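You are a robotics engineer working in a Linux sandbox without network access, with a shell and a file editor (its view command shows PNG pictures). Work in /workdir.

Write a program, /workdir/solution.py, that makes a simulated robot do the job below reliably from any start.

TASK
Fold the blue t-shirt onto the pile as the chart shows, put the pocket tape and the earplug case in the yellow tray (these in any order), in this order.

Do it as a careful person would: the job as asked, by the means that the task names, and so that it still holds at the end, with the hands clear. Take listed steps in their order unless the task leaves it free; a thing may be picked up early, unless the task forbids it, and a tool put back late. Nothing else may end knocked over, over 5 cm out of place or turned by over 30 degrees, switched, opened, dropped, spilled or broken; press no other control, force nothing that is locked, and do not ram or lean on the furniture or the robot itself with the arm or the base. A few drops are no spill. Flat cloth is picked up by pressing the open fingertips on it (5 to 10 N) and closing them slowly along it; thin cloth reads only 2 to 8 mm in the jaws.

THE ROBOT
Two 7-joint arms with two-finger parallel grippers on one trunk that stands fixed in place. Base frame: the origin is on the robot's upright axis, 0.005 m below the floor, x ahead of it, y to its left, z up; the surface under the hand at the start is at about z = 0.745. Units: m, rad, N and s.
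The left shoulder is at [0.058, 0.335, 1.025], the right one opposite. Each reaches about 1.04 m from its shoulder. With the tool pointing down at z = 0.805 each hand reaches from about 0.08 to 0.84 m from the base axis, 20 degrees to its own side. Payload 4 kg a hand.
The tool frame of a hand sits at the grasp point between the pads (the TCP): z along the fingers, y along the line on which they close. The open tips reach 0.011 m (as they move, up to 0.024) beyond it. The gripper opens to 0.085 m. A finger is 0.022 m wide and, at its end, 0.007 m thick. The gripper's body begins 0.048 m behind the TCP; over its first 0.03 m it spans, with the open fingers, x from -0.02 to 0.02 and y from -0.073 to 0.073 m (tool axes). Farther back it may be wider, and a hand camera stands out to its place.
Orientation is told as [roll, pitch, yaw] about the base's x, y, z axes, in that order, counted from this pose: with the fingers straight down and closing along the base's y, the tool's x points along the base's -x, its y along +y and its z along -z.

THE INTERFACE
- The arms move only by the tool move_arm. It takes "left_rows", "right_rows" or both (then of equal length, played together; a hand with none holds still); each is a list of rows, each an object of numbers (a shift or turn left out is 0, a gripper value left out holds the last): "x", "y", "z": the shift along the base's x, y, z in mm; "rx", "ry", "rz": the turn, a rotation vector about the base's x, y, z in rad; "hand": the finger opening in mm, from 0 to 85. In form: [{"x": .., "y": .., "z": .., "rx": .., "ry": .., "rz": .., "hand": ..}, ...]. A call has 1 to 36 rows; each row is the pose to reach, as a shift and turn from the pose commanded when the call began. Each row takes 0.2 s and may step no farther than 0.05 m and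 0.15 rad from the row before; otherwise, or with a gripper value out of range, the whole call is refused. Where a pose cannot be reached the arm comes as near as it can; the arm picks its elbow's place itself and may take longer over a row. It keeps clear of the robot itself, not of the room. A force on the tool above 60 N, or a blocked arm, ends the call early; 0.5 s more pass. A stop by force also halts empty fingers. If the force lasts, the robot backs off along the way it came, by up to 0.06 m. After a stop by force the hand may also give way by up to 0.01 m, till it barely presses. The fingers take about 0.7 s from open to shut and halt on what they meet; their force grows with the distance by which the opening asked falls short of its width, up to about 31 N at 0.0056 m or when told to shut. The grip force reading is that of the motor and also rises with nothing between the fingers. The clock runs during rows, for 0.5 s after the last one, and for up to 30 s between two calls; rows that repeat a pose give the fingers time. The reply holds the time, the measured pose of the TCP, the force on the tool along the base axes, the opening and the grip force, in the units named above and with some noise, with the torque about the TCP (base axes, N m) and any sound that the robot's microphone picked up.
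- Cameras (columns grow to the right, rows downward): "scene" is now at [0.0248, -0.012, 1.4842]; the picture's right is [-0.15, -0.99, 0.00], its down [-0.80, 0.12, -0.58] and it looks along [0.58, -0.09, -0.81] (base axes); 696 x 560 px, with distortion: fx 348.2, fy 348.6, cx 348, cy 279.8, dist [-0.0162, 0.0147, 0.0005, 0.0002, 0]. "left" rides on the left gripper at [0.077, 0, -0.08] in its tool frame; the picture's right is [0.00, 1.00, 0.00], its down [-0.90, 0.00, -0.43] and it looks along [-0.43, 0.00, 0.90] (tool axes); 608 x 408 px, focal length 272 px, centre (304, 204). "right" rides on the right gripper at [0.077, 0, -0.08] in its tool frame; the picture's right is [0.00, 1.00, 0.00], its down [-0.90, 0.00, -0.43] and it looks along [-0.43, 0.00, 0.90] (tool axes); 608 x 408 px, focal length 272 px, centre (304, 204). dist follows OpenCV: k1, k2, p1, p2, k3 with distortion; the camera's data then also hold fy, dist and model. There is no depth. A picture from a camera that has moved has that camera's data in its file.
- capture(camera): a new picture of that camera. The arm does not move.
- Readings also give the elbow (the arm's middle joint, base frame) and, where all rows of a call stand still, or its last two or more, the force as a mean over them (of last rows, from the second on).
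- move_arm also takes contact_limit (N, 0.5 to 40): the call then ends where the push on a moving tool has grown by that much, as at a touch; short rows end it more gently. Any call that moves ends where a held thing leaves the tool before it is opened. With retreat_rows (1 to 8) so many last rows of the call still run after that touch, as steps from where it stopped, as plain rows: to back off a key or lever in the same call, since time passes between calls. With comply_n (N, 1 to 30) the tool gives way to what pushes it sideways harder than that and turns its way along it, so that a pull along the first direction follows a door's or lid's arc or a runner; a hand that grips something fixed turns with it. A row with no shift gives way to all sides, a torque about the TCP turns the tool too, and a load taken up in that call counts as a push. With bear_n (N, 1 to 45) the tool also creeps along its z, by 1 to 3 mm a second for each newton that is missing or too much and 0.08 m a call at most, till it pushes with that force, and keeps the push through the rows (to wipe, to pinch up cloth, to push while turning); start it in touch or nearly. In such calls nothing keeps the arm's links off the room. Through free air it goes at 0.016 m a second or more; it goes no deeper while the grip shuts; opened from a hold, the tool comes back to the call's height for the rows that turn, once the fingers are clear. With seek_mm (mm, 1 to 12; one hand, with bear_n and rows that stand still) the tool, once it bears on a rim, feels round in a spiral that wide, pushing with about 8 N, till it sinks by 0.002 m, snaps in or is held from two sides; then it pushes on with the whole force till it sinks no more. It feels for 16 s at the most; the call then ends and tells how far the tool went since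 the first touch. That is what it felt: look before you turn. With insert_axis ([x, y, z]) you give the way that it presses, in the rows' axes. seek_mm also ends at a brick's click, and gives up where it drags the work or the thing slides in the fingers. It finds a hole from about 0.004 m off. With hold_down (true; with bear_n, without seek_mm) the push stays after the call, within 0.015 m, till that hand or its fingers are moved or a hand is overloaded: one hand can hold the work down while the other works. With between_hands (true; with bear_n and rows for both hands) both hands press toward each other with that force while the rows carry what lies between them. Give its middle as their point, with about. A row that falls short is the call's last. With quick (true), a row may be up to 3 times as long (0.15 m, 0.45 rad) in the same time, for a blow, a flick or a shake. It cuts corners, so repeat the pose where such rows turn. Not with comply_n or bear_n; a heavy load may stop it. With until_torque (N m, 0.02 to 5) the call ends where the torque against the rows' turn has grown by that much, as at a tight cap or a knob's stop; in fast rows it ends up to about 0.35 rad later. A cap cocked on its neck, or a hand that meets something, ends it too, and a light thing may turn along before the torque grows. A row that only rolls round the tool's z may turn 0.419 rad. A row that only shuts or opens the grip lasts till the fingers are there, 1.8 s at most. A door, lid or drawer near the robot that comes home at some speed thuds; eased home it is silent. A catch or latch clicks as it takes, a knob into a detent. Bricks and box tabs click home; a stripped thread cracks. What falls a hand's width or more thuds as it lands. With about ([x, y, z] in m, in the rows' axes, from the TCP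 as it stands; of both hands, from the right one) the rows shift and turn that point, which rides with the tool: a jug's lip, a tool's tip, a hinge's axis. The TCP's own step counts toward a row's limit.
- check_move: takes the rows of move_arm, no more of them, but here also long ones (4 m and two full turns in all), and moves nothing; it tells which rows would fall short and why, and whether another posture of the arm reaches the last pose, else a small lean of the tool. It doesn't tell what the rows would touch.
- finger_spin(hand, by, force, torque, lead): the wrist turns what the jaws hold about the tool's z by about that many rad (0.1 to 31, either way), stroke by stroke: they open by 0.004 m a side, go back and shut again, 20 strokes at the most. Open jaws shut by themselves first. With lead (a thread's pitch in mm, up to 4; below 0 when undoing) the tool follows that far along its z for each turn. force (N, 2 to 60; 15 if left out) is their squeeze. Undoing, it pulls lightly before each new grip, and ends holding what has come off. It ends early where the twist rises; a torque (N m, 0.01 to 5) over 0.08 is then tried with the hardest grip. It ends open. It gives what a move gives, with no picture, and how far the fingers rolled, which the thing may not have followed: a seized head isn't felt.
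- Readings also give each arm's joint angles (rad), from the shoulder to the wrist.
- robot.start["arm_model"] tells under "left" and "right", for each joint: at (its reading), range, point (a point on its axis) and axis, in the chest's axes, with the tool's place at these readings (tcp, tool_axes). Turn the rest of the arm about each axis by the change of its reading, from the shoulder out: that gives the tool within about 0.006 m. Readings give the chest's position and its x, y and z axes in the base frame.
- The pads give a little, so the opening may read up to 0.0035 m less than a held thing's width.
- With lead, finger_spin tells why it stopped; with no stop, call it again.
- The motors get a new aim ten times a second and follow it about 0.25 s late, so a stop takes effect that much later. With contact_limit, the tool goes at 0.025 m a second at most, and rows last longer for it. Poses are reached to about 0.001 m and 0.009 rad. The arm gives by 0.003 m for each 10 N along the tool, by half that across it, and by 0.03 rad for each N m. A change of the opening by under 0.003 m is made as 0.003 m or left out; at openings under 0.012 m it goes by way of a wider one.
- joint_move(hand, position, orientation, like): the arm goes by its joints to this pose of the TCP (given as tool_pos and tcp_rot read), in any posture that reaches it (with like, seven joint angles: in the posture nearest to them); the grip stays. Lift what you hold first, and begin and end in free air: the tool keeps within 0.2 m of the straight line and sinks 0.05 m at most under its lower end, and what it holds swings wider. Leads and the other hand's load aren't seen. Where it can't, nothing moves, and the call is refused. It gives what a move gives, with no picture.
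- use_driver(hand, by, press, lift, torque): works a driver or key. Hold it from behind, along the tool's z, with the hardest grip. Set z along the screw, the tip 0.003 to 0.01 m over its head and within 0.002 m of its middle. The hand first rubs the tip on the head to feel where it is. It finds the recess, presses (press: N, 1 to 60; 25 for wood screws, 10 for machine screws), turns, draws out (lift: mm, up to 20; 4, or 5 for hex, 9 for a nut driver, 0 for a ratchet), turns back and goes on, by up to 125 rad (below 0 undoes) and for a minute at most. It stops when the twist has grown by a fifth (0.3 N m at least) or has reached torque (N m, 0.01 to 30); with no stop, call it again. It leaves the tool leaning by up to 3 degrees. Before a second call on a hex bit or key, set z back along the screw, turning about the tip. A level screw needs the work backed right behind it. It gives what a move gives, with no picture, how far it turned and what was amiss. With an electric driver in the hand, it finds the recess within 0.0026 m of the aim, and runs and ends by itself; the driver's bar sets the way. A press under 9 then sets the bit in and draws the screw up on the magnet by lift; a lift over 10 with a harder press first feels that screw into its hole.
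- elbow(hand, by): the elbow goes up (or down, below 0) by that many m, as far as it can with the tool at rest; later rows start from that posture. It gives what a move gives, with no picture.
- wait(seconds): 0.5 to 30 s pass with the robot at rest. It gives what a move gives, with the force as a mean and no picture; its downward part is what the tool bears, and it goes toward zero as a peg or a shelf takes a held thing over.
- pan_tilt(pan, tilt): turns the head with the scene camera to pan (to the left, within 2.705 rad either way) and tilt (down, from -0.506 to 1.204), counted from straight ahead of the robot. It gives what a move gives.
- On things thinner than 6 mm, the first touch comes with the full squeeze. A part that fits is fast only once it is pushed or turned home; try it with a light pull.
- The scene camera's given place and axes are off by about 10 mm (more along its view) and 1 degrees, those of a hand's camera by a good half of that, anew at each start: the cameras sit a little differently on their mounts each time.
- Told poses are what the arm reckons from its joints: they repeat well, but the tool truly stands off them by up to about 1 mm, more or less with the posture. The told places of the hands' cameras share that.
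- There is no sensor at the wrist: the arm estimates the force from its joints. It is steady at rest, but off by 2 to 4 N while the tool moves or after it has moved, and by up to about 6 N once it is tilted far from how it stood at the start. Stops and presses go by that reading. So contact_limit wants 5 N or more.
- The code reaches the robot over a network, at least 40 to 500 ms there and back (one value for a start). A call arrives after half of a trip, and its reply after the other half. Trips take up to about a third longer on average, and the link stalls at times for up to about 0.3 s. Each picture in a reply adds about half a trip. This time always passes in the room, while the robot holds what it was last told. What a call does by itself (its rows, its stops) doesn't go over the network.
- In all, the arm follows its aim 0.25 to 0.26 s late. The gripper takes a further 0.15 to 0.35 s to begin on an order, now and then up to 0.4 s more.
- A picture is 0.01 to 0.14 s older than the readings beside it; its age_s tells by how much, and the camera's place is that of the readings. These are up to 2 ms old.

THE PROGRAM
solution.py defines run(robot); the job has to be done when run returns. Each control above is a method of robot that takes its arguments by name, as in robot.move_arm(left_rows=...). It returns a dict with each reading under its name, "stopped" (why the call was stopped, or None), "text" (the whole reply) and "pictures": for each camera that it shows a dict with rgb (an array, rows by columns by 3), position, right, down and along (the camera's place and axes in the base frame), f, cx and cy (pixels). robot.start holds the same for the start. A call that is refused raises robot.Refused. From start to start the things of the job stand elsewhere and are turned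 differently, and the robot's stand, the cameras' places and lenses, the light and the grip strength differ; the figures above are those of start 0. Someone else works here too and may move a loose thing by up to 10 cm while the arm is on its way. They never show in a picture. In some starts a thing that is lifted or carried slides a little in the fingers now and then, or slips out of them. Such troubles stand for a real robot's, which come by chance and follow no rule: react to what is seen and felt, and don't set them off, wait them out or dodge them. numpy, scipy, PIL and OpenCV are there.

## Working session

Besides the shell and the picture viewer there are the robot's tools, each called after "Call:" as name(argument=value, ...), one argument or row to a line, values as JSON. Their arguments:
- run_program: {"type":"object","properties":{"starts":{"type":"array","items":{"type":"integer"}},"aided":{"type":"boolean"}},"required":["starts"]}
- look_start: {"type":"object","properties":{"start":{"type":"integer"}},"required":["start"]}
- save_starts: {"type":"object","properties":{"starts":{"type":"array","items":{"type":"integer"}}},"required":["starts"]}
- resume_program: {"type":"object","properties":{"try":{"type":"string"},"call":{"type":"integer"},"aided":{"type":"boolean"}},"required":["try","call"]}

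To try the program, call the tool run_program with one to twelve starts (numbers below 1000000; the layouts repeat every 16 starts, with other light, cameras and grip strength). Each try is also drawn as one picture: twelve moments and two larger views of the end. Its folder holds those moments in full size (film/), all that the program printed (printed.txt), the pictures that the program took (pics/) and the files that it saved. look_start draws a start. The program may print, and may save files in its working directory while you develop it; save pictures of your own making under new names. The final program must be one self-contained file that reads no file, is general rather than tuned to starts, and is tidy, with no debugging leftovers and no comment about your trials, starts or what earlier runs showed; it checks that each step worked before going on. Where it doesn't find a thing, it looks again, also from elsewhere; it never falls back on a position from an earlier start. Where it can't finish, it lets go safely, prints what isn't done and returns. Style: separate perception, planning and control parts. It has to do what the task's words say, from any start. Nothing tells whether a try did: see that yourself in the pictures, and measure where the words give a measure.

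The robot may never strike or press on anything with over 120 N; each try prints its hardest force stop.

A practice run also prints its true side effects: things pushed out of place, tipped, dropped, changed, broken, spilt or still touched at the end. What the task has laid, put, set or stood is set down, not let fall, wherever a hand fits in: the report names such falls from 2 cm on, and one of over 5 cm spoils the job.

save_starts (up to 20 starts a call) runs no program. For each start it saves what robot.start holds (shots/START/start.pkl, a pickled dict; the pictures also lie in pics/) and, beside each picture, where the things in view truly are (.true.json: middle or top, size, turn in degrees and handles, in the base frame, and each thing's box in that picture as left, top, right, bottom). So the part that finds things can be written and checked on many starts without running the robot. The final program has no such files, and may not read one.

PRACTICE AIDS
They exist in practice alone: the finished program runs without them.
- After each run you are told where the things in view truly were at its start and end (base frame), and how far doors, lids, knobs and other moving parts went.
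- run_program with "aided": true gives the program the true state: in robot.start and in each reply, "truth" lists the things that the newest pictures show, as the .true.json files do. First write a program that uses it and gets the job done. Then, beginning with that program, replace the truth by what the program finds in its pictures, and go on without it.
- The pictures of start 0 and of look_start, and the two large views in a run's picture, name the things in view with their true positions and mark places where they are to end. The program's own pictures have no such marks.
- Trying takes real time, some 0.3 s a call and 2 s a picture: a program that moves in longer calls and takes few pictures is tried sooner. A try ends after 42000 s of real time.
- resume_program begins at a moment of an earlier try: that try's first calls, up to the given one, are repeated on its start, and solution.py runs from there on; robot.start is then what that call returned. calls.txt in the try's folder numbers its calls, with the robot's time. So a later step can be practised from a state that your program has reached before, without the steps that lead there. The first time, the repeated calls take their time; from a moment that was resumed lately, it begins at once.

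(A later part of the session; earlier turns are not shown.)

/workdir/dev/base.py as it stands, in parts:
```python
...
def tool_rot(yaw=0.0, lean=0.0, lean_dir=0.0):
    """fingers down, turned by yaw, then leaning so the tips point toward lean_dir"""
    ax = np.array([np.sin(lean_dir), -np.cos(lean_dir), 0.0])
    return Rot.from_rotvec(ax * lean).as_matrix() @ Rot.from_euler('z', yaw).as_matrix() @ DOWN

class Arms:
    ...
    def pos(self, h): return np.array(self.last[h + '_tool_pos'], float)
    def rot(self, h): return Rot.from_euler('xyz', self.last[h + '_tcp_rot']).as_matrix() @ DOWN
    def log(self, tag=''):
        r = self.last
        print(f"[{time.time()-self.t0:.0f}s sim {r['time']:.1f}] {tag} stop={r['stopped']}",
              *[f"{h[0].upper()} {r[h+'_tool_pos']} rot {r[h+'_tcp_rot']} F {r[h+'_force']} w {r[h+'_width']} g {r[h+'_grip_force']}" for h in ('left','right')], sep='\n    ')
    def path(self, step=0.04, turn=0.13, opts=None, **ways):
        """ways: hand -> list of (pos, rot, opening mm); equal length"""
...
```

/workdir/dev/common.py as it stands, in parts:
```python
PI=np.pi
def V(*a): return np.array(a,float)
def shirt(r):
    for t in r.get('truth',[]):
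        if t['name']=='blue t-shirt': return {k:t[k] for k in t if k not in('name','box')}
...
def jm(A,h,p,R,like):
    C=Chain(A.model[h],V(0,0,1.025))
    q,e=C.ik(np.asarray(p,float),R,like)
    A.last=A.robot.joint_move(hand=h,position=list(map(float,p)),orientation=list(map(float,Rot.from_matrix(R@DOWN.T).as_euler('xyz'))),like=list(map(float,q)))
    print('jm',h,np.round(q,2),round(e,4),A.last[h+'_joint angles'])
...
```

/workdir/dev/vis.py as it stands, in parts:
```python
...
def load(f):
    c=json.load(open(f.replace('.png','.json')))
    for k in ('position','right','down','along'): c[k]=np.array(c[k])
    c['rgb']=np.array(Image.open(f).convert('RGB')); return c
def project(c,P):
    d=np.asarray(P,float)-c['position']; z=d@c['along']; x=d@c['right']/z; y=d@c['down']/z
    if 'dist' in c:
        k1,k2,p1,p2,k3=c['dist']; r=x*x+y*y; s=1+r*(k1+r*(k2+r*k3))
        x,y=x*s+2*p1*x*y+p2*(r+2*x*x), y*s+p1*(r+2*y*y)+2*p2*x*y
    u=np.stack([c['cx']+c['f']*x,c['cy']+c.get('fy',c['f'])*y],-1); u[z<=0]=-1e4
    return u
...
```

View /tmp/a.png

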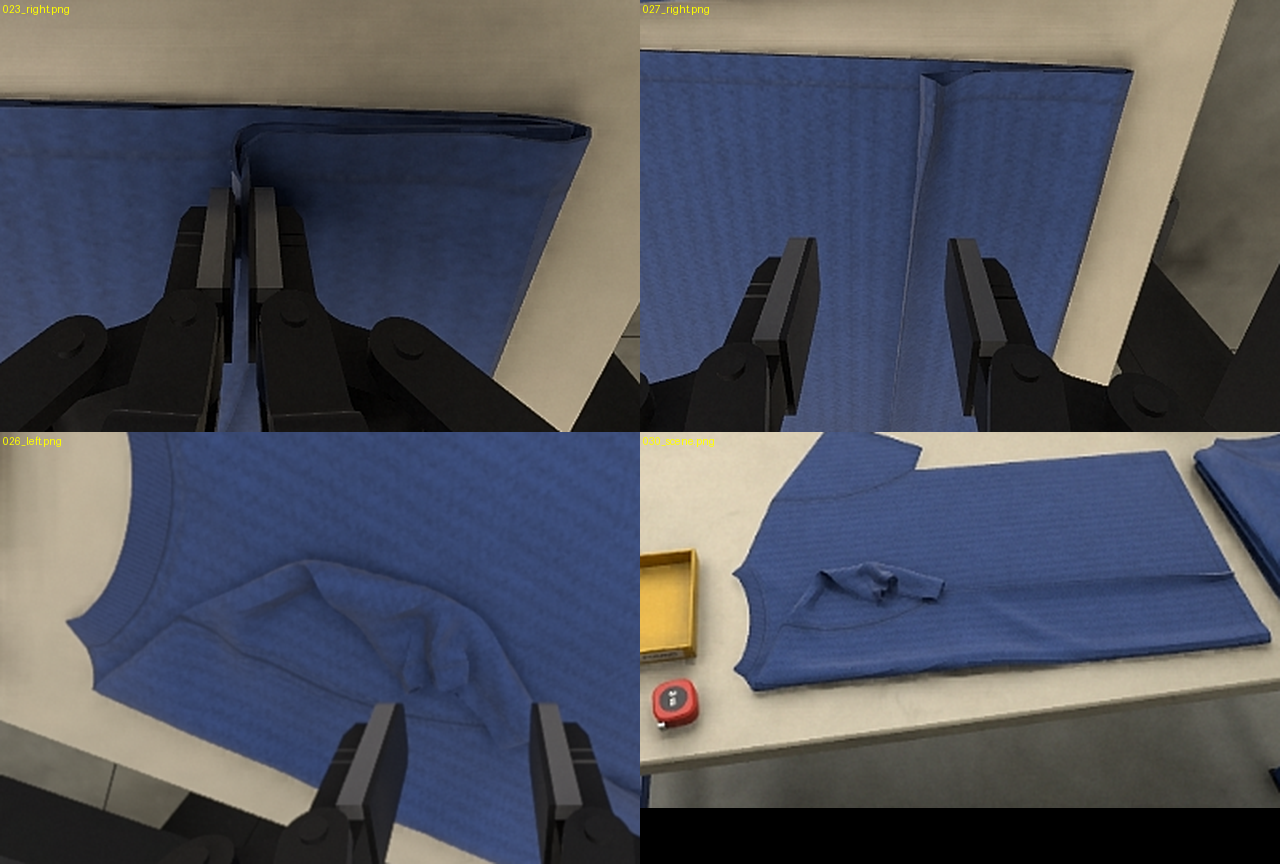

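```bash
cd /workdir/dev && cat > e3.py <<'EOF'
def run(robot):
    A = Arms(robot); Z=V(0,0,1)
    RL=tool_rot(PI,0.3,0)
    jm(A,'right',V(0.52,-0.78,1.15),RL,[-0.7,0.6,-0.3,1.3,0.3,1.0,0]); jm(A,'left',V(0.48,0.12,1.12),RL,[0.2,0.6,-0.6,1.3,0.5,1.0,0])
    robot.capture(camera='left'); robot.capture(camera='scene'); r=robot.capture(camera='right')
    P=[t for t in r['truth'] if t['name']=='folded t-shirt']
    print('PILE',P)
    if not P: return
    b=min(P,key=lambda t:t['centre'][2]); T=shirt(robot.start)['centre'][2]-0.002
    if abs(shirt(robot.start)['neck'][1]-0.118)>0.001: return
    p=V(b['centre'][0],b['centre'][1]-0.19,T+0.03); R=tool_rot(PI)
    A.path(right=[(p+Z*0.1,R,0),(p,R,0)]); A.log('side')
    A.path(right=[(p+V(0,0.06,0),R,0)],step=0.005,opts=dict(contact_limit=12)); A.log('push')
    A.path(right=[(p,R,0),(p+Z*0.1,R,0),(V(0.52,-0.78,1.15),RL,85)])
    r=robot.capture(camera='right'); print([t for t in r['truth'] if t['name']=='folded t-shirt'])
EOF
cat base.py kin.py common.py e3.py > ../solution.py
```

```text
(no output)
```

Call:
run_program(
  starts=[0,1,4,12],
  aided=true,
)

```text
start 0: the program ran to its end; ended at 29 s after 10 calls; force stops 0; side effects: none; picture: runs/004_start0/film.png
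truly, at the start (base frame, m): blue t-shirt middle [0.732, -0.195, 0.747], its own corners (two of the hem, then the upper outer ends) [[0.981, -0.563, 0.747], [0.484, -0.563, 0.747], [0.37, -0.013, 0.747], [1.094, -0.013, 0.746]], the middle of its top edge [0.732, 0.118, 0.747], 100% lying open; pocket tape middle [0.387, 0.184, 0.758], turned -173.0 degrees; yellow tray top [0.537, 0.229, 0.749], turned -90.0 degrees; earplug case middle [0.394, 0.355, 0.755], turned 70.0 degrees; yellow tray middle [0.537, 0.229, 0.76], turned -90.0 degrees
truly, at the end (base frame, m): blue t-shirt middle [0.732, -0.195, 0.747], its own corners (two of the hem, then the upper outer ends) [[0.981, -0.563, 0.747], [0.484, -0.563, 0.747], [0.37, -0.013, 0.747], [1.094, -0.013, 0.746]], the middle of its top edge [0.732, 0.118, 0.747], 100% lying open; pocket tape middle [0.387, 0.184, 0.758], turned -173.0 degrees; yellow tray top [0.537, 0.229, 0.749], turned -90.0 degrees; earplug case middle [0.394, 0.355, 0.755], turned 70.0 degrees; folded t-shirt middle [0.569, -0.753, 0.774], turned -86.0 degrees; folded t-shirt middle [0.585, -0.756, 0.754], turned -89.0 degrees; folding chart middle [0.919, -0.791, 0.878], turned -91.0 degrees; yellow tray middle [0.537, 0.229, 0.76], turned -90.0 degrees
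jm right [-0.95  0.77 -0.3   0.43  0.    1.74  0.76] 0.0 [-0.942, 0.77, -0.255, 0.431, -0.031, 1.74, 0.77]
jm left [ 0.1   0.23 -0.6   1.45  0.33  1.28 -0.73] 0.0 [0.105, 0.232, -0.6, 1.443, 0.332, 1.283, -0.735]
PILE [{'name': 'folded t-shirt', 'centre': [0.569, -0.753, 0.774], 'size': [0.286, 0.372, 0.02], 'yaw': -86.0, 'tilt': 0, 'foot_top_z': [0.765, 0.784]}, {'name': 'folded t-shirt', 'centre': [0.585, -0.756, 0.754], 'size': [0.286, 0.372, 0.02], 'yaw': -89.0, 'tilt': 0, 'foot_top_z': [0.742, 0.767]}]
[16s sim 18.1] side stop=None
    L [0.4797, 0.1199, 1.1198] rot [-0.004, 0.298, 3.138] F [0.6, 1.5, 1.9] w 0.0852 g 0.0
    R [0.5402, -0.8323, 1.0597] rot [0.0, 0.207, -3.138] F [0.2, -0.1, 1.2] w 0.0 g 24.5
[23s sim 27.4] push stop=None
    L [0.4797, 0.1199, 1.1197] rot [-0.004, 0.298, 3.138] F [0.0, 1.5, 1.3] w 0.0852 g 0.0
    R [0.5663, -0.8638, 0.886] rot [0.01, 0.085, 3.138] F [0.8, 0.2, -0.6] w 0.0 g 25.1
[{'name': 'folded t-shirt', 'centre': [0.569, -0.753, 0.774], 'size': [0.286, 0.372, 0.02], 'yaw': -86.0, 'tilt': 0, 'foot_top_z': [0.765, 0.784]}, {'name': 'folded t-shirt', 'centre': [0.585, -0.756, 0.754], 'size': [0.286, 0.372, 0.02], 'yaw': -89.0, 'tilt': 0, 'foot_top_z': [0.742, 0.767]}]

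start 1: the program ran to its end; ended at 18 s after 5 calls; force stops 0; side effects: none; picture: runs/004_start1/film.png
truly, at the start (base frame, m): blue t-shirt middle [0.723, -0.247, 0.733], its own corners (two of the hem, then the upper outer ends) [[0.937, -0.636, 0.733], [0.442, -0.59, 0.733], [0.379, -0.033, 0.732], [1.1, -0.099, 0.732]], the middle of its top edge [0.751, 0.065, 0.733], 100% lying open; pocket tape middle [0.423, 0.203, 0.744], turned -82.0 degrees; yellow tray top [0.567, 0.193, 0.735], turned -95.0 degrees; earplug case middle [0.41, 0.288, 0.741], turned -131.0 degrees; yellow tray middle [0.567, 0.193, 0.746], turned -95.0 degrees
truly, at the end (base frame, m): blue t-shirt middle [0.723, -0.247, 0.733], its own corners (two of the hem, then the upper outer ends) [[0.937, -0.636, 0.733], [0.442, -0.59, 0.733], [0.379, -0.033, 0.732], [1.1, -0.099, 0.732]], the middle of its top edge [0.751, 0.065, 0.733], 100% lying open; pocket tape middle [0.423, 0.203, 0.744], turned -82.0 degrees; yellow tray top [0.567, 0.193, 0.735], turned -95.0 degrees; earplug case middle [0.41, 0.288, 0.741], turned -131.0 degrees; folded t-shirt middle [0.538, -0.778, 0.76], turned -102.0 degrees; yellow tray middle [0.567, 0.193, 0.746], turned -95.0 degrees; folded t-shirt middle [0.552, -0.793, 0.74], turned -104.0 degrees
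jm right [-0.95  0.77 -0.3   0.43  0.    1.74  0.76] 0.0 [-0.939, 0.768, -0.232, 0.433, -0.051, 1.74, 0.773]
jm left [ 0.1   0.23 -0.6   1.45  0.33  1.28 -0.73] 0.0 [0.145, 0.222, -0.543, 1.449, 0.312, 1.272, -0.719]
PILE [{'name': 'folded t-shirt', 'centre': [0.538, -0.778, 0.76], 'size': [0.286, 0.372, 0.02], 'yaw': -102.0, 'tilt': 0, 'foot_top_z': [0.75, 0.77]}, {'name': 'folded t-shirt', 'centre': [0.552, -0.793, 0.74], 'size': [0.286, 0.372, 0.02], 'yaw': -104.0, 'tilt': 0, 'foot_top_z': [0.727, 0.752]}]

start 4: the program ran to its end; ended at 18 s after 5 calls; force stops 0; side effects: none; picture: runs/004_start4/film.png
truly, at the start (base frame, m): blue t-shirt middle [0.759, -0.153, 0.735], its own corners (two of the hem, then the upper outer ends) [[1.018, -0.513, 0.734], [0.521, -0.527, 0.734], [0.392, 0.019, 0.734], [1.116, 0.04, 0.734]], the middle of its top edge [0.75, 0.16, 0.734], 100% lying open; pocket tape middle [0.455, 0.119, 0.745], turned -89.0 degrees; yellow tray top [0.552, 0.266, 0.736], turned -88.0 degrees; earplug case middle [0.497, 0.417, 0.742], turned -22.0 degrees; yellow tray middle [0.552, 0.266, 0.747], turned -88.0 degrees
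truly, at the end (base frame, m): blue t-shirt middle [0.759, -0.153, 0.735], its own corners (two of the hem, then the upper outer ends) [[1.018, -0.513, 0.734], [0.521, -0.527, 0.734], [0.392, 0.019, 0.734], [1.116, 0.04, 0.734]], the middle of its top edge [0.75, 0.16, 0.734], 100% lying open; pocket tape middle [0.455, 0.119, 0.745], turned -89.0 degrees; yellow tray top [0.552, 0.266, 0.736], turned -88.0 degrees; earplug case middle [0.497, 0.417, 0.742], turned -22.0 degrees; folded t-shirt middle [0.583, -0.704, 0.762], turned -89.0 degrees; yellow tray middle [0.552, 0.266, 0.747], turned -88.0 degrees; folded t-shirt middle [0.601, -0.712, 0.742], turned -91.0 degrees
jm right [-0.95  0.77 -0.3   0.43  0.    1.74  0.76] 0.0 [-0.939, 0.771, -0.236, 0.428, -0.047, 1.744, 0.768]
jm left [ 0.1   0.23 -0.6   1.45  0.33  1.28 -0.73] 0.0 [0.133, 0.227, -0.555, 1.443, 0.309, 1.276, -0.717]
PILE [{'name': 'folded t-shirt', 'centre': [0.583, -0.704, 0.762], 'size': [0.286, 0.372, 0.02], 'yaw': -89.0, 'tilt': 0, 'foot_top_z': [0.752, 0.772]}, {'name': 'folded t-shirt', 'centre': [0.601, -0.712, 0.742], 'size': [0.286, 0.372, 0.02], 'yaw': -91.0, 'tilt': 0, 'foot_top_z': [0.729, 0.754]}]

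start 12: the program ran to its end; ended at 17 s after 5 calls; force stops 0; side effects: none; picture: runs/004_start12/film.png
truly, at the start (base frame, m): blue t-shirt middle [0.762, -0.294, 0.747], its own corners (two of the hem, then the upper outer ends) [[0.992, -0.673, 0.747], [0.495, -0.649, 0.747], [0.41, -0.094, 0.747], [1.133, -0.13, 0.746]], the middle of its top edge [0.778, 0.019, 0.747], 100% lying open; pocket tape middle [0.456, 0.038, 0.758], turned -86.0 degrees; yellow tray top [0.589, 0.14, 0.749], turned -93.0 degrees; earplug case middle [0.491, 0.26, 0.755], turned -162.0 degrees; yellow tray middle [0.589, 0.14, 0.76], turned -93.0 degrees
truly, at the end (base frame, m): blue t-shirt middle [0.762, -0.294, 0.747], its own corners (two of the hem, then the upper outer ends) [[0.992, -0.673, 0.747], [0.495, -0.649, 0.747], [0.41, -0.094, 0.747], [1.133, -0.13, 0.746]], the middle of its top edge [0.778, 0.019, 0.747], 100% lying open; pocket tape middle [0.456, 0.038, 0.758], turned -86.0 degrees; yellow tray top [0.589, 0.14, 0.749], turned -93.0 degrees; earplug case middle [0.491, 0.26, 0.755], turned -162.0 degrees; yellow tray middle [0.589, 0.14, 0.76], turned -93.0 degrees; folded t-shirt middle [0.578, -0.843, 0.774], turned -85.0 degrees; folded t-shirt middle [0.594, -0.841, 0.754], turned -88.0 degrees
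jm right [-0.95  0.77 -0.3   0.43  0.    1.74  0.76] 0.0 [-0.955, 0.77, -0.312, 0.436, 0.016, 1.735, 0.754]
jm left [ 0.1   0.23 -0.6   1.45  0.33  1.28 -0.73] 0.0 [0.138, 0.225, -0.555, 1.445, 0.318, 1.278, -0.724]
PILE [{'name': 'folded t-shirt', 'centre': [0.578, -0.843, 0.774], 'size': [0.286, 0.372, 0.02], 'yaw': -85.0, 'tilt': 0, 'foot_top_z': [0.765, 0.784]}, {'name': 'folded t-shirt', 'centre': [0.594, -0.841, 0.754], 'size': [0.286, 0.372, 0.02], 'yaw': -88.0, 'tilt': 0, 'foot_top_z': [0.742, 0.767]}]
```

```bash
cd /workdir/dev && cat > e3.py <<'EOF'
def run(robot):
    A = Arms(robot); Z=V(0,0,1); t0=time.time()
    RL=tool_rot(PI,0.3,0)
    jm(A,'right',V(0.50,-0.76,1.13),RL,[-0.7,0.6,-0.3,1.3,0.3,1.0,0]); jm(A,'left',V(0.48,0.12,1.12),RL,[0.2,0.6,-0.6,1.3,0.5,1.0,0])
    robot.capture(camera='left'); robot.capture(camera='scene'); r=robot.capture(camera='right')
    P=[t for t in r['truth'] if t['name']=='folded t-shirt']
    print('T',round(t0)%1000,round(time.time())%1000)
    if not P: return
    b=min(P,key=lambda t:t['centre'][2]); T=shirt(robot.start)['centre'][2]-0.002
    if abs(shirt(robot.start)['neck'][1]-0.118)>0.001: return
    p=V(b['centre'][0]-0.225,b['centre'][1],T+0.03); R=tool_rot(PI)
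    A.path(right=[(p+Z*0.2,R,0),(p,R,0)]); A.log('side')
    A.path(right=[(p+V(0.05,0,0),R,0)],step=0.005,opts=dict(contact_limit=12)); A.log('push')
    A.path(right=[(p,R,0),(p+Z*0.1,R,0),(V(0.5,-0.76,1.13),RL,85)])
    r=robot.capture(camera='right')
EOF
sed -i "s/^    print('jm'.*/    if e>0.002: print('jm',h,np.round(q,2),round(e,4))/" common.py
cat base.py kin.py common.py e3.py > ../solution.py
```

```text
(no output)
```

Call:
run_program(
  starts=[0,8,11,15],
  aided=true,
)

```text
start 0: the program ran to its end; ended at 27 s after 9 calls; force stops 0; side effects: none; picture: runs/005_start0/film.png
truly, at the start (base frame, m): blue t-shirt middle [0.732, -0.195, 0.747], its own corners (two of the hem, then the upper outer ends) [[0.981, -0.563, 0.747], [0.484, -0.563, 0.747], [0.37, -0.013, 0.747], [1.094, -0.013, 0.746]], the middle of its top edge [0.732, 0.118, 0.747], 100% lying open; pocket tape middle [0.387, 0.184, 0.758], turned -173.0 degrees; yellow tray top [0.537, 0.229, 0.749], turned -90.0 degrees; earplug case middle [0.394, 0.355, 0.755], turned 70.0 degrees; yellow tray middle [0.537, 0.229, 0.76], turned -90.0 degrees
truly, at the end (base frame, m): blue t-shirt middle [0.732, -0.195, 0.747], its own corners (two of the hem, then the upper outer ends) [[0.981, -0.563, 0.747], [0.484, -0.563, 0.747], [0.37, -0.013, 0.747], [1.094, -0.013, 0.746]], the middle of its top edge [0.732, 0.118, 0.747], 100% lying open; pocket tape middle [0.387, 0.184, 0.758], turned -173.0 degrees; yellow tray top [0.537, 0.229, 0.749], turned -90.0 degrees; earplug case middle [0.394, 0.355, 0.755], turned 70.0 degrees; folded t-shirt middle [0.606, -0.753, 0.774], turned -86.0 degrees; yellow tray middle [0.537, 0.229, 0.76], turned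 -90.0 degrees; folded t-shirt middle [0.616, -0.755, 0.754], turned -88.0 degrees
T 812 827
[17s sim 19.3] side stop=None
    L [0.48, 0.1198, 1.1201] rot [-0.003, 0.298, 3.138] F [1.2, 1.3, 1.9] w 0.0852 g 0.0
    R [0.3599, -0.7558, 0.7752] rot [-0.002, 0.001, -3.142] F [-0.9, 0.5, 0.8] w 0.0 g 25.3
[22s sim 22.3] push stop=None
    L [0.4801, 0.1197, 1.1201] rot [-0.004, 0.297, 3.138] F [1.3, 1.3, 1.9] w 0.0852 g 0.1
    R [0.4099, -0.7561, 0.7751] rot [0.001, -0.001, -3.142] F [-1.3, -0.5, -0.3] w 0.0 g 24.8

start 8: the program ran to its end; ended at 16 s after 5 calls; force stops 0; side effects: none; picture: runs/005_start8/film.png
truly, at the start (base frame, m): blue t-shirt middle [0.668, -0.274, 0.746], its own corners (two of the hem, then the upper outer ends) [[0.882, -0.663, 0.746], [0.387, -0.618, 0.746], [0.324, -0.06, 0.745], [1.045, -0.126, 0.745]], the middle of its top edge [0.696, 0.037, 0.746], 100% lying open; pocket tape middle [0.405, 0.045, 0.757], turned -56.0 degrees; yellow tray top [0.512, 0.166, 0.748], turned -95.0 degrees; earplug case middle [0.422, 0.3, 0.754], turned -6.0 degrees; yellow tray middle [0.512, 0.166, 0.759], turned -95.0 degrees
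truly, at the end (base frame, m): blue t-shirt middle [0.668, -0.274, 0.746], its own corners (two of the hem, then the upper outer ends) [[0.882, -0.663, 0.746], [0.387, -0.618, 0.746], [0.324, -0.06, 0.745], [1.045, -0.126, 0.745]], the middle of its top edge [0.696, 0.037, 0.746], 100% lying open; pocket tape middle [0.405, 0.045, 0.757], turned -56.0 degrees; yellow tray top [0.512, 0.166, 0.748], turned -95.0 degrees; earplug case middle [0.422, 0.3, 0.754], turned -6.0 degrees; folded t-shirt middle [0.506, -0.815, 0.773], turned -89.0 degrees; yellow tray middle [0.512, 0.166, 0.759], turned -95.0 degrees; folded t-shirt middle [0.522, -0.816, 0.753], turned -92.0 degrees
T 811 825

start 11: the program ran to its end; ended at 17 s after 5 calls; force stops 0; side effects: none; picture: runs/005_start11/film.png
truly, at the start (base frame, m): blue t-shirt middle [0.726, -0.307, 0.748], its own corners (two of the hem, then the upper outer ends) [[0.956, -0.686, 0.748], [0.459, -0.662, 0.748], [0.373, -0.107, 0.748], [1.097, -0.143, 0.747]], the middle of its top edge [0.742, 0.006, 0.748], 100% lying open; pocket tape middle [0.385, 0.092, 0.759], turned -77.0 degrees; yellow tray top [0.552, 0.127, 0.75], turned -93.0 degrees; earplug case middle [0.43, 0.203, 0.756], turned 146.0 degrees; yellow tray middle [0.552, 0.127, 0.761], turned -93.0 degrees
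truly, at the end (base frame, m): blue t-shirt middle [0.726, -0.307, 0.748], its own corners (two of the hem, then the upper outer ends) [[0.956, -0.686, 0.748], [0.459, -0.662, 0.748], [0.373, -0.107, 0.748], [1.097, -0.143, 0.747]], the middle of its top edge [0.742, 0.006, 0.748], 100% lying open; pocket tape middle [0.385, 0.092, 0.759], turned -77.0 degrees; yellow tray top [0.552, 0.127, 0.75], turned -93.0 degrees; earplug case middle [0.43, 0.203, 0.756], turned 146.0 degrees; folded t-shirt middle [0.526, -0.853, 0.776], turned -101.0 degrees; yellow tray middle [0.552, 0.127, 0.761], turned -93.0 degrees; folded t-shirt middle [0.54, -0.866, 0.755], turned -104.0 degrees
T 813 826

start 15: the program ran to its end; ended at 17 s after 5 calls; force stops 0; side effects: none; picture: runs/005_start15/film.png
truly, at the start (base frame, m): blue t-shirt middle [0.719, -0.238, 0.735], its own corners (two of the hem, then the upper outer ends) [[0.982, -0.596, 0.735], [0.485, -0.615, 0.735], [0.351, -0.07, 0.734], [1.074, -0.042, 0.734]], the middle of its top edge [0.707, 0.075, 0.735], 100% lying open; pocket tape middle [0.35, 0.121, 0.746], turned -78.0 degrees; yellow tray top [0.508, 0.179, 0.737], turned -88.0 degrees; earplug case middle [0.445, 0.286, 0.743], turned 16.0 degrees; yellow tray middle [0.508, 0.179, 0.748], turned -88.0 degrees
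truly, at the end (base frame, m): blue t-shirt middle [0.719, -0.238, 0.735], its own corners (two of the hem, then the upper outer ends) [[0.982, -0.596, 0.735], [0.485, -0.615, 0.735], [0.351, -0.07, 0.734], [1.074, -0.042, 0.734]], the middle of its top edge [0.707, 0.075, 0.735], 100% lying open; pocket tape middle [0.35, 0.121, 0.746], turned -78.0 degrees; yellow tray top [0.508, 0.179, 0.737], turned -88.0 degrees; earplug case middle [0.445, 0.286, 0.743], turned 16.0 degrees; yellow tray middle [0.508, 0.179, 0.748], turned -88.0 degrees; folded t-shirt middle [0.607, -0.819, 0.762], turned -68.0 degrees; folded t-shirt middle [0.622, -0.824, 0.742], turned -71.0 degrees
T 812 826
```

```bash
cd /workdir; cat > /tmp/t.py <<'EOF'
import sys; sys.path.insert(0,'/workdir/dev')
from vis import *
import pickle
ims=[]
for s in (0,1,2,4,8,11,12,14):
    d=pickle.load(open(f'shots/{s}/start.pkl','rb')); c=d['pictures']['scene']
    t=json.load(open(f'shots/{s}/pics/000_scene.true.json'))['things'][0]
    N=np.array(t['neck']); a=np.array(t['own_corners'][0])-t['own_corners'][1]; a/=np.linalg.norm(a); u=np.array([-a[1],a[0],0])
    Aa,U=np.meshgrid(np.arange(0.45,-0.65,-0.005),np.arange(0.45,-1.25,-0.005),indexing='ij')
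    p=project(c,N+Aa[...,None]*a+U[...,None]*u).astype(np.float32)
    im=cv2.remap(c['rgb'],p[...,0],p[...,1],1); im[170,::3]=255,0,0; im[::3,26]=255,0,0; ims.append(im)
A=np.vstack([np.hstack(ims[:4]),np.hstack(ims[4:])])
ims=[]
for s in (0,1,2,3):
    d=pickle.load(open(f'shots/{s}/start.pkl','rb')); c=d['pictures']['right']
    ims.append(cv2.resize(c['rgb'][240:310,140:225],None,fx=4,fy=4,interpolation=cv2.INTER_NEAREST))
Image.fromarray(np.vstack([A,np.clip(np.hstack(ims)*1.8,0,255).astype(np.uint8)])).save('/tmp/a.png')
EOF
python3 /tmp/t.py
```

```text
(no output)
```

View /tmp/a.png

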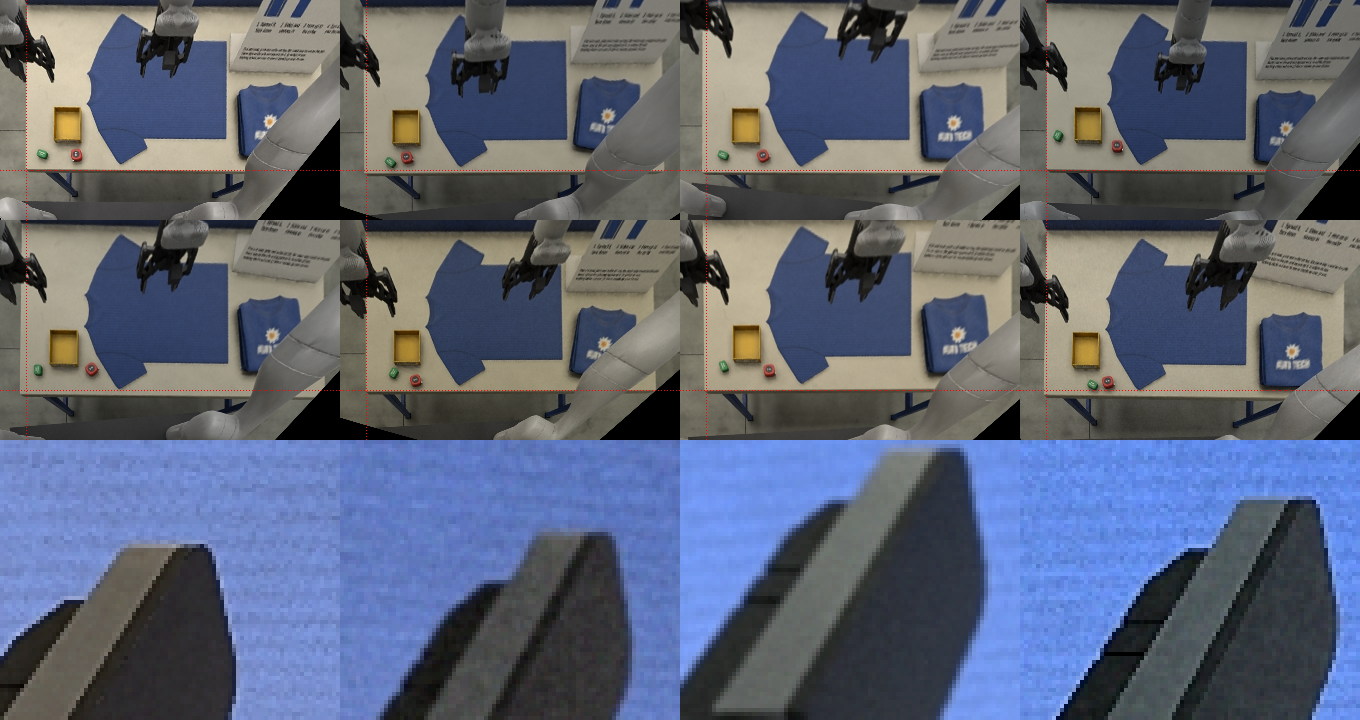

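Call:
save_starts(
  starts=[16,17,18,19,20,21,22,23,24,25,26,27,28,29,30,31,32,33,34,35],
)

```text
shots/16: start.pkl, pics/000_scene.true.json, pics/000_right.true.json, pics/000_left.true.json
shots/17: start.pkl, pics/000_scene.true.json, pics/000_right.true.json, pics/000_left.true.json
shots/18: start.pkl, pics/000_scene.true.json, pics/000_right.true.json, pics/000_left.true.json
shots/19: start.pkl, pics/000_scene.true.json, pics/000_right.true.json, pics/000_left.true.json
shots/20: start.pkl, pics/000_scene.true.json, pics/000_right.true.json, pics/000_left.true.json
shots/21: start.pkl, pics/000_scene.true.json, pics/000_right.true.json, pics/000_left.true.json
shots/22: start.pkl, pics/000_scene.true.json, pics/000_right.true.json, pics/000_left.true.json
shots/23: start.pkl, pics/000_scene.true.json, pics/000_right.true.json, pics/000_left.true.json
shots/24: start.pkl, pics/000_scene.true.json, pics/000_right.true.json, pics/000_left.true.json
shots/25: start.pkl, pics/000_scene.true.json, pics/000_right.true.json, pics/000_left.true.json
shots/26: start.pkl, pics/000_scene.true.json, pics/000_right.true.json, pics/000_left.true.json
shots/27: start.pkl, pics/000_scene.true.json, pics/000_right.true.json, pics/000_left.true.json
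shots/28: start.pkl, pics/000_scene.true.json, pics/000_right.true.json, pics/000_left.true.json
shots/29: start.pkl, pics/000_scene.true.json, pics/000_right.true.json, pics/000_left.true.json
shots/30: start.pkl, pics/000_scene.true.json, pics/000_right.true.json, pics/000_left.true.json
shots/31: start.pkl, pics/000_scene.true.json, pics/000_right.true.json, pics/000_left.true.json
shots/32: start.pkl, pics/000_scene.true.json, pics/000_right.true.json, pics/000_left.true.json
shots/33: start.pkl, pics/000_scene.true.json, pics/000_right.true.json, pics/000_left.true.json
shots/34: start.pkl, pics/000_scene.true.json, pics/000_right.true.json, pics/000_left.true.json
shots/35: start.pkl, pics/000_scene.true.json, pics/000_right.true.json, pics/000_left.true.json
```

```bash
mkdir -p /workdir/src && cd /workdir/src && cat > a_head.py <<'EOF'
"""Fold a t-shirt onto its pile, then put the pocket tape and the earplug case in the tray."""
from dataclasses import dataclass, replace

import cv2
import numpy as np
from scipy import ndimage
from scipy.optimize import least_squares, minimize
from scipy.spatial.transform import Rotation

HANDS = ("left", "right")
UP = np.array([0.0, 0.0, 1.0])


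class Unfinished(Exception):
    """A step did not work and cannot be made good."""


def vec(*values):
    return np.array(values, float)


def unit(v):
    return np.asarray(v, float) / np.linalg.norm(v)


def toward(angle):
    """The level unit vector at this bearing."""
    return vec(np.cos(angle), np.sin(angle))


def bearing(v):
    return float(np.arctan2(v[1], v[0]))


def left_of(v):
    return vec(-v[1], v[0])


def wrap(angle, period=2 * np.pi):
    return (angle + period / 2) % period - period / 2


def at_height(xy, z):
    """Level points, one or many, with a height added."""
    xy = np.asarray(xy, float)[..., :2]
    return np.concatenate([xy, np.full(xy.shape[:-1] + (1,), z)], axis=-1)


def turn(rotvec):
    return Rotation.from_rotvec(rotvec).as_matrix()


def turn_between(first, second):
    """The rotation vector that takes one orientation to another."""
    return Rotation.from_matrix(second @ first.T).as_rotvec()


EOF
cat > /tmp/cal.py <<'EOF'
exec(open('/workdir/src/a_head.py').read())
import sys; sys.path.insert(0,'/workdir/dev')
import pickle, json, time
from vis import project
np.set_printoptions(precision=2,suppress=True,linewidth=150)
CAM=vec(0.077,0,-0.08); AX=np.array([[0,1,0],[-0.9021,0,-0.4316],[-0.4316,0,0.9021]])
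def finger_edges():
    near,far,inner,outer,tip=0.011,-0.011,0.0425,0.0505,0.011
    segs=[((near,inner+.001,tip),(near,outer-.001,tip)),((near-.001,inner,tip),(-0.002,inner,tip)),((near,outer,tip-.001),(near,outer,tip-.010))]
    return np.array([[np.linspace(a,b,12)*vec(1,s,1) for a,b in segs] for s in(-1,1)])
def calib(pic):
    img=cv2.GaussianBlur(np.log(pic['rgb'].astype(np.float32)+12),(0,0),1.0)
    gx,gy=cv2.Sobel(img,-1,1,0),cv2.Sobel(img,-1,0,1)
    def px(P,x=np.zeros(4)):
        d=(P-CAM-x[:3])@AX.T@turn(vec(0,0,x[3])); return d[...,:2]/d[...,2:]*pic['f']+vec(pic['cx'],pic['cy'])-0.5
    E=finger_edges(); U=px(E); shifts=[];R=45; S=[]
    for f in U:
        score=0
        for e in f:
            n=left_of(unit(e[-1]-e[0])); g=gx*n[0]+gy*n[1]
            acc=sum(cv2.getRectSubPix(g.astype(np.float32),(2*R+1,2*R+1),tuple(map(float,p))) for p in e)/len(e)
            score=score+np.log(np.linalg.norm(acc,axis=-1)+0.05)
        big=cv2.resize(score,None,fx=4,fy=4,interpolation=cv2.INTER_CUBIC)
        i=np.unravel_index(big.argmax(),big.shape); shifts.append((vec(i[1],i[0])+0.5)/4-0.5-R); S.append(big.max())
    shifts=np.array(shifts); mid=E.mean((1,2))
    x=least_squares(lambda x:(px(mid,x)-px(mid)-shifts).ravel(),np.zeros(4)).x
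    return x,shifts,S
X=[]
for s in range(36):
    d=pickle.load(open(f'/workdir/shots/{s}/start.pkl','rb'))
    t=json.load(open(f'/workdir/shots/{s}/pics/000_scene.true.json'))['things'][0]
    N=np.array(t['neck']); a=unit(np.array(t['own_corners'][0])-t['own_corners'][1]); u=np.array([-a[1],a[0],0])
    out=[]
    for h in HANDS:
        pic=dict(d['pictures'][h]); x,sh,S=calib(pic); X.append(x)
        R=Rotation.from_euler('xyz',d[h+'_tcp_rot']).as_matrix()@np.diag([-1.,1,-1])
        pic['position']=pic['position']+R@x[:3]; M=turn(pic['along']*x[3]); pic['right']=M@pic['right']; pic['down']=M@pic['down']
        f=pic['rgb'].astype(float); b=(f[...,0])
        def edge(p,n):
            o=np.arange(-0.02,0.02,0.0005); uv=project(pic,p+o[:,None]*n)-0.5
            if uv.min()<0 or uv[:,0].max()>607: return np.nan
            v=ndimage.map_coordinates(b,uv.T[::-1],order=1); return 1000*o[ndimage.gaussian_filter1d(v,2,order=1).argmax()]
        if h=='right': e=[edge(N-0.2485*a-0.33*u,-a),edge(N-0.16*a-0.03*u,u)]
        else: e=[edge(N-0.16*a-0.03*u,u)]
        out+=[x*vec(1000,1000,1000,57.3),np.array(e)]
    if s<14: print(s,*out)
    X[-1]=np.r_[X[-1],out[3]];X[-2]=np.r_[X[-2],np.nan,out[1]]
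X=np.array(X)*vec(1000,1000,1000,57.3,1,1); print(np.nanmedian(X,0),np.nanmean(X,0),np.nanstd(X,0),np.nanmax(np.abs(X-np.nanmean(X,0)),0))
EOF
python3 /tmp/cal.py
```

```text
0 [ 3.6   5.13  4.31 -0.12] [14.5] [ 2.05  0.98  5.33 -0.3 ] [ 1.5 13.5]
1 [ 1.17 -4.7   2.9   0.24] [17.5] [ 8.95 -0.79 -4.21 -0.6 ] [ 5.  10.5]
2 [ 4.41 -2.66  2.11 -0.37] [14.5] [-3.39 -3.98 -3.37  0.38] [1.5 8. ]
3 [ 7.57 -5.51 -6.41  0.27] [13.] [ 2.74 -4.43 -3.22  0.19] [ 0.5 11.5]
4 [ 4.62 -3.69 10.97 -1.39] [17.5] [ 0.74 -0.94 -3.05  0.26] [ 1.5 15. ]
5 [ 3.26  2.26 -2.54 -0.45] [12.5] [ 7.08 -1.5  -3.91 -0.33] [ 1.5 13. ]
6 [ 4.9   0.9   8.03 -0.3 ] [14.5] [ 6.25 -3.65 -3.42  0.26] [ 4.  11.5]
7 [ 5.23 -5.12  3.55 -0.12] [15.5] [ 3.12  0.9  -1.08 -0.06] [ 1.5 10.5]
8 [-3.33 -1.34  3.62 -0.72] [15.5] [ 3.86  4.39  6.68 -0.06] [ 1.  11.5]
9 [-2.38 -3.38  1.33 -0.31] [13.5] [ 4.89  3.38  7.18 -0.48] [-2.   7.5]
10 [3.21 9.28 9.22 2.51] [12.5] [-4.44 -5.15  7.72 -2.35] [ 1. 15.]
11 [-7.97 -1.1   4.58  0.23] [14.] [-3.53  5.07  4.53  1.71] [ 5.5 15. ]
12 [-10.31   3.32   9.74  -0.05] [12.5] [-2.91 -6.9   3.07  0.3 ] [ 5.  12.5]
13 [ 2.72 -0.22  9.23  0.76] [14.5] [ 5.24 -2.43  0.76  0.06] [ 3.5 13. ]
[ 1.35  0.62  2.34  0.03  2.   12.75] [ 1.21  0.09  1.52  0.02  2.29 12.69] [4.1  3.56 4.79 0.6  2.13 2.74] [11.52  9.19 10.35  2.49  4.71  6.69]
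```

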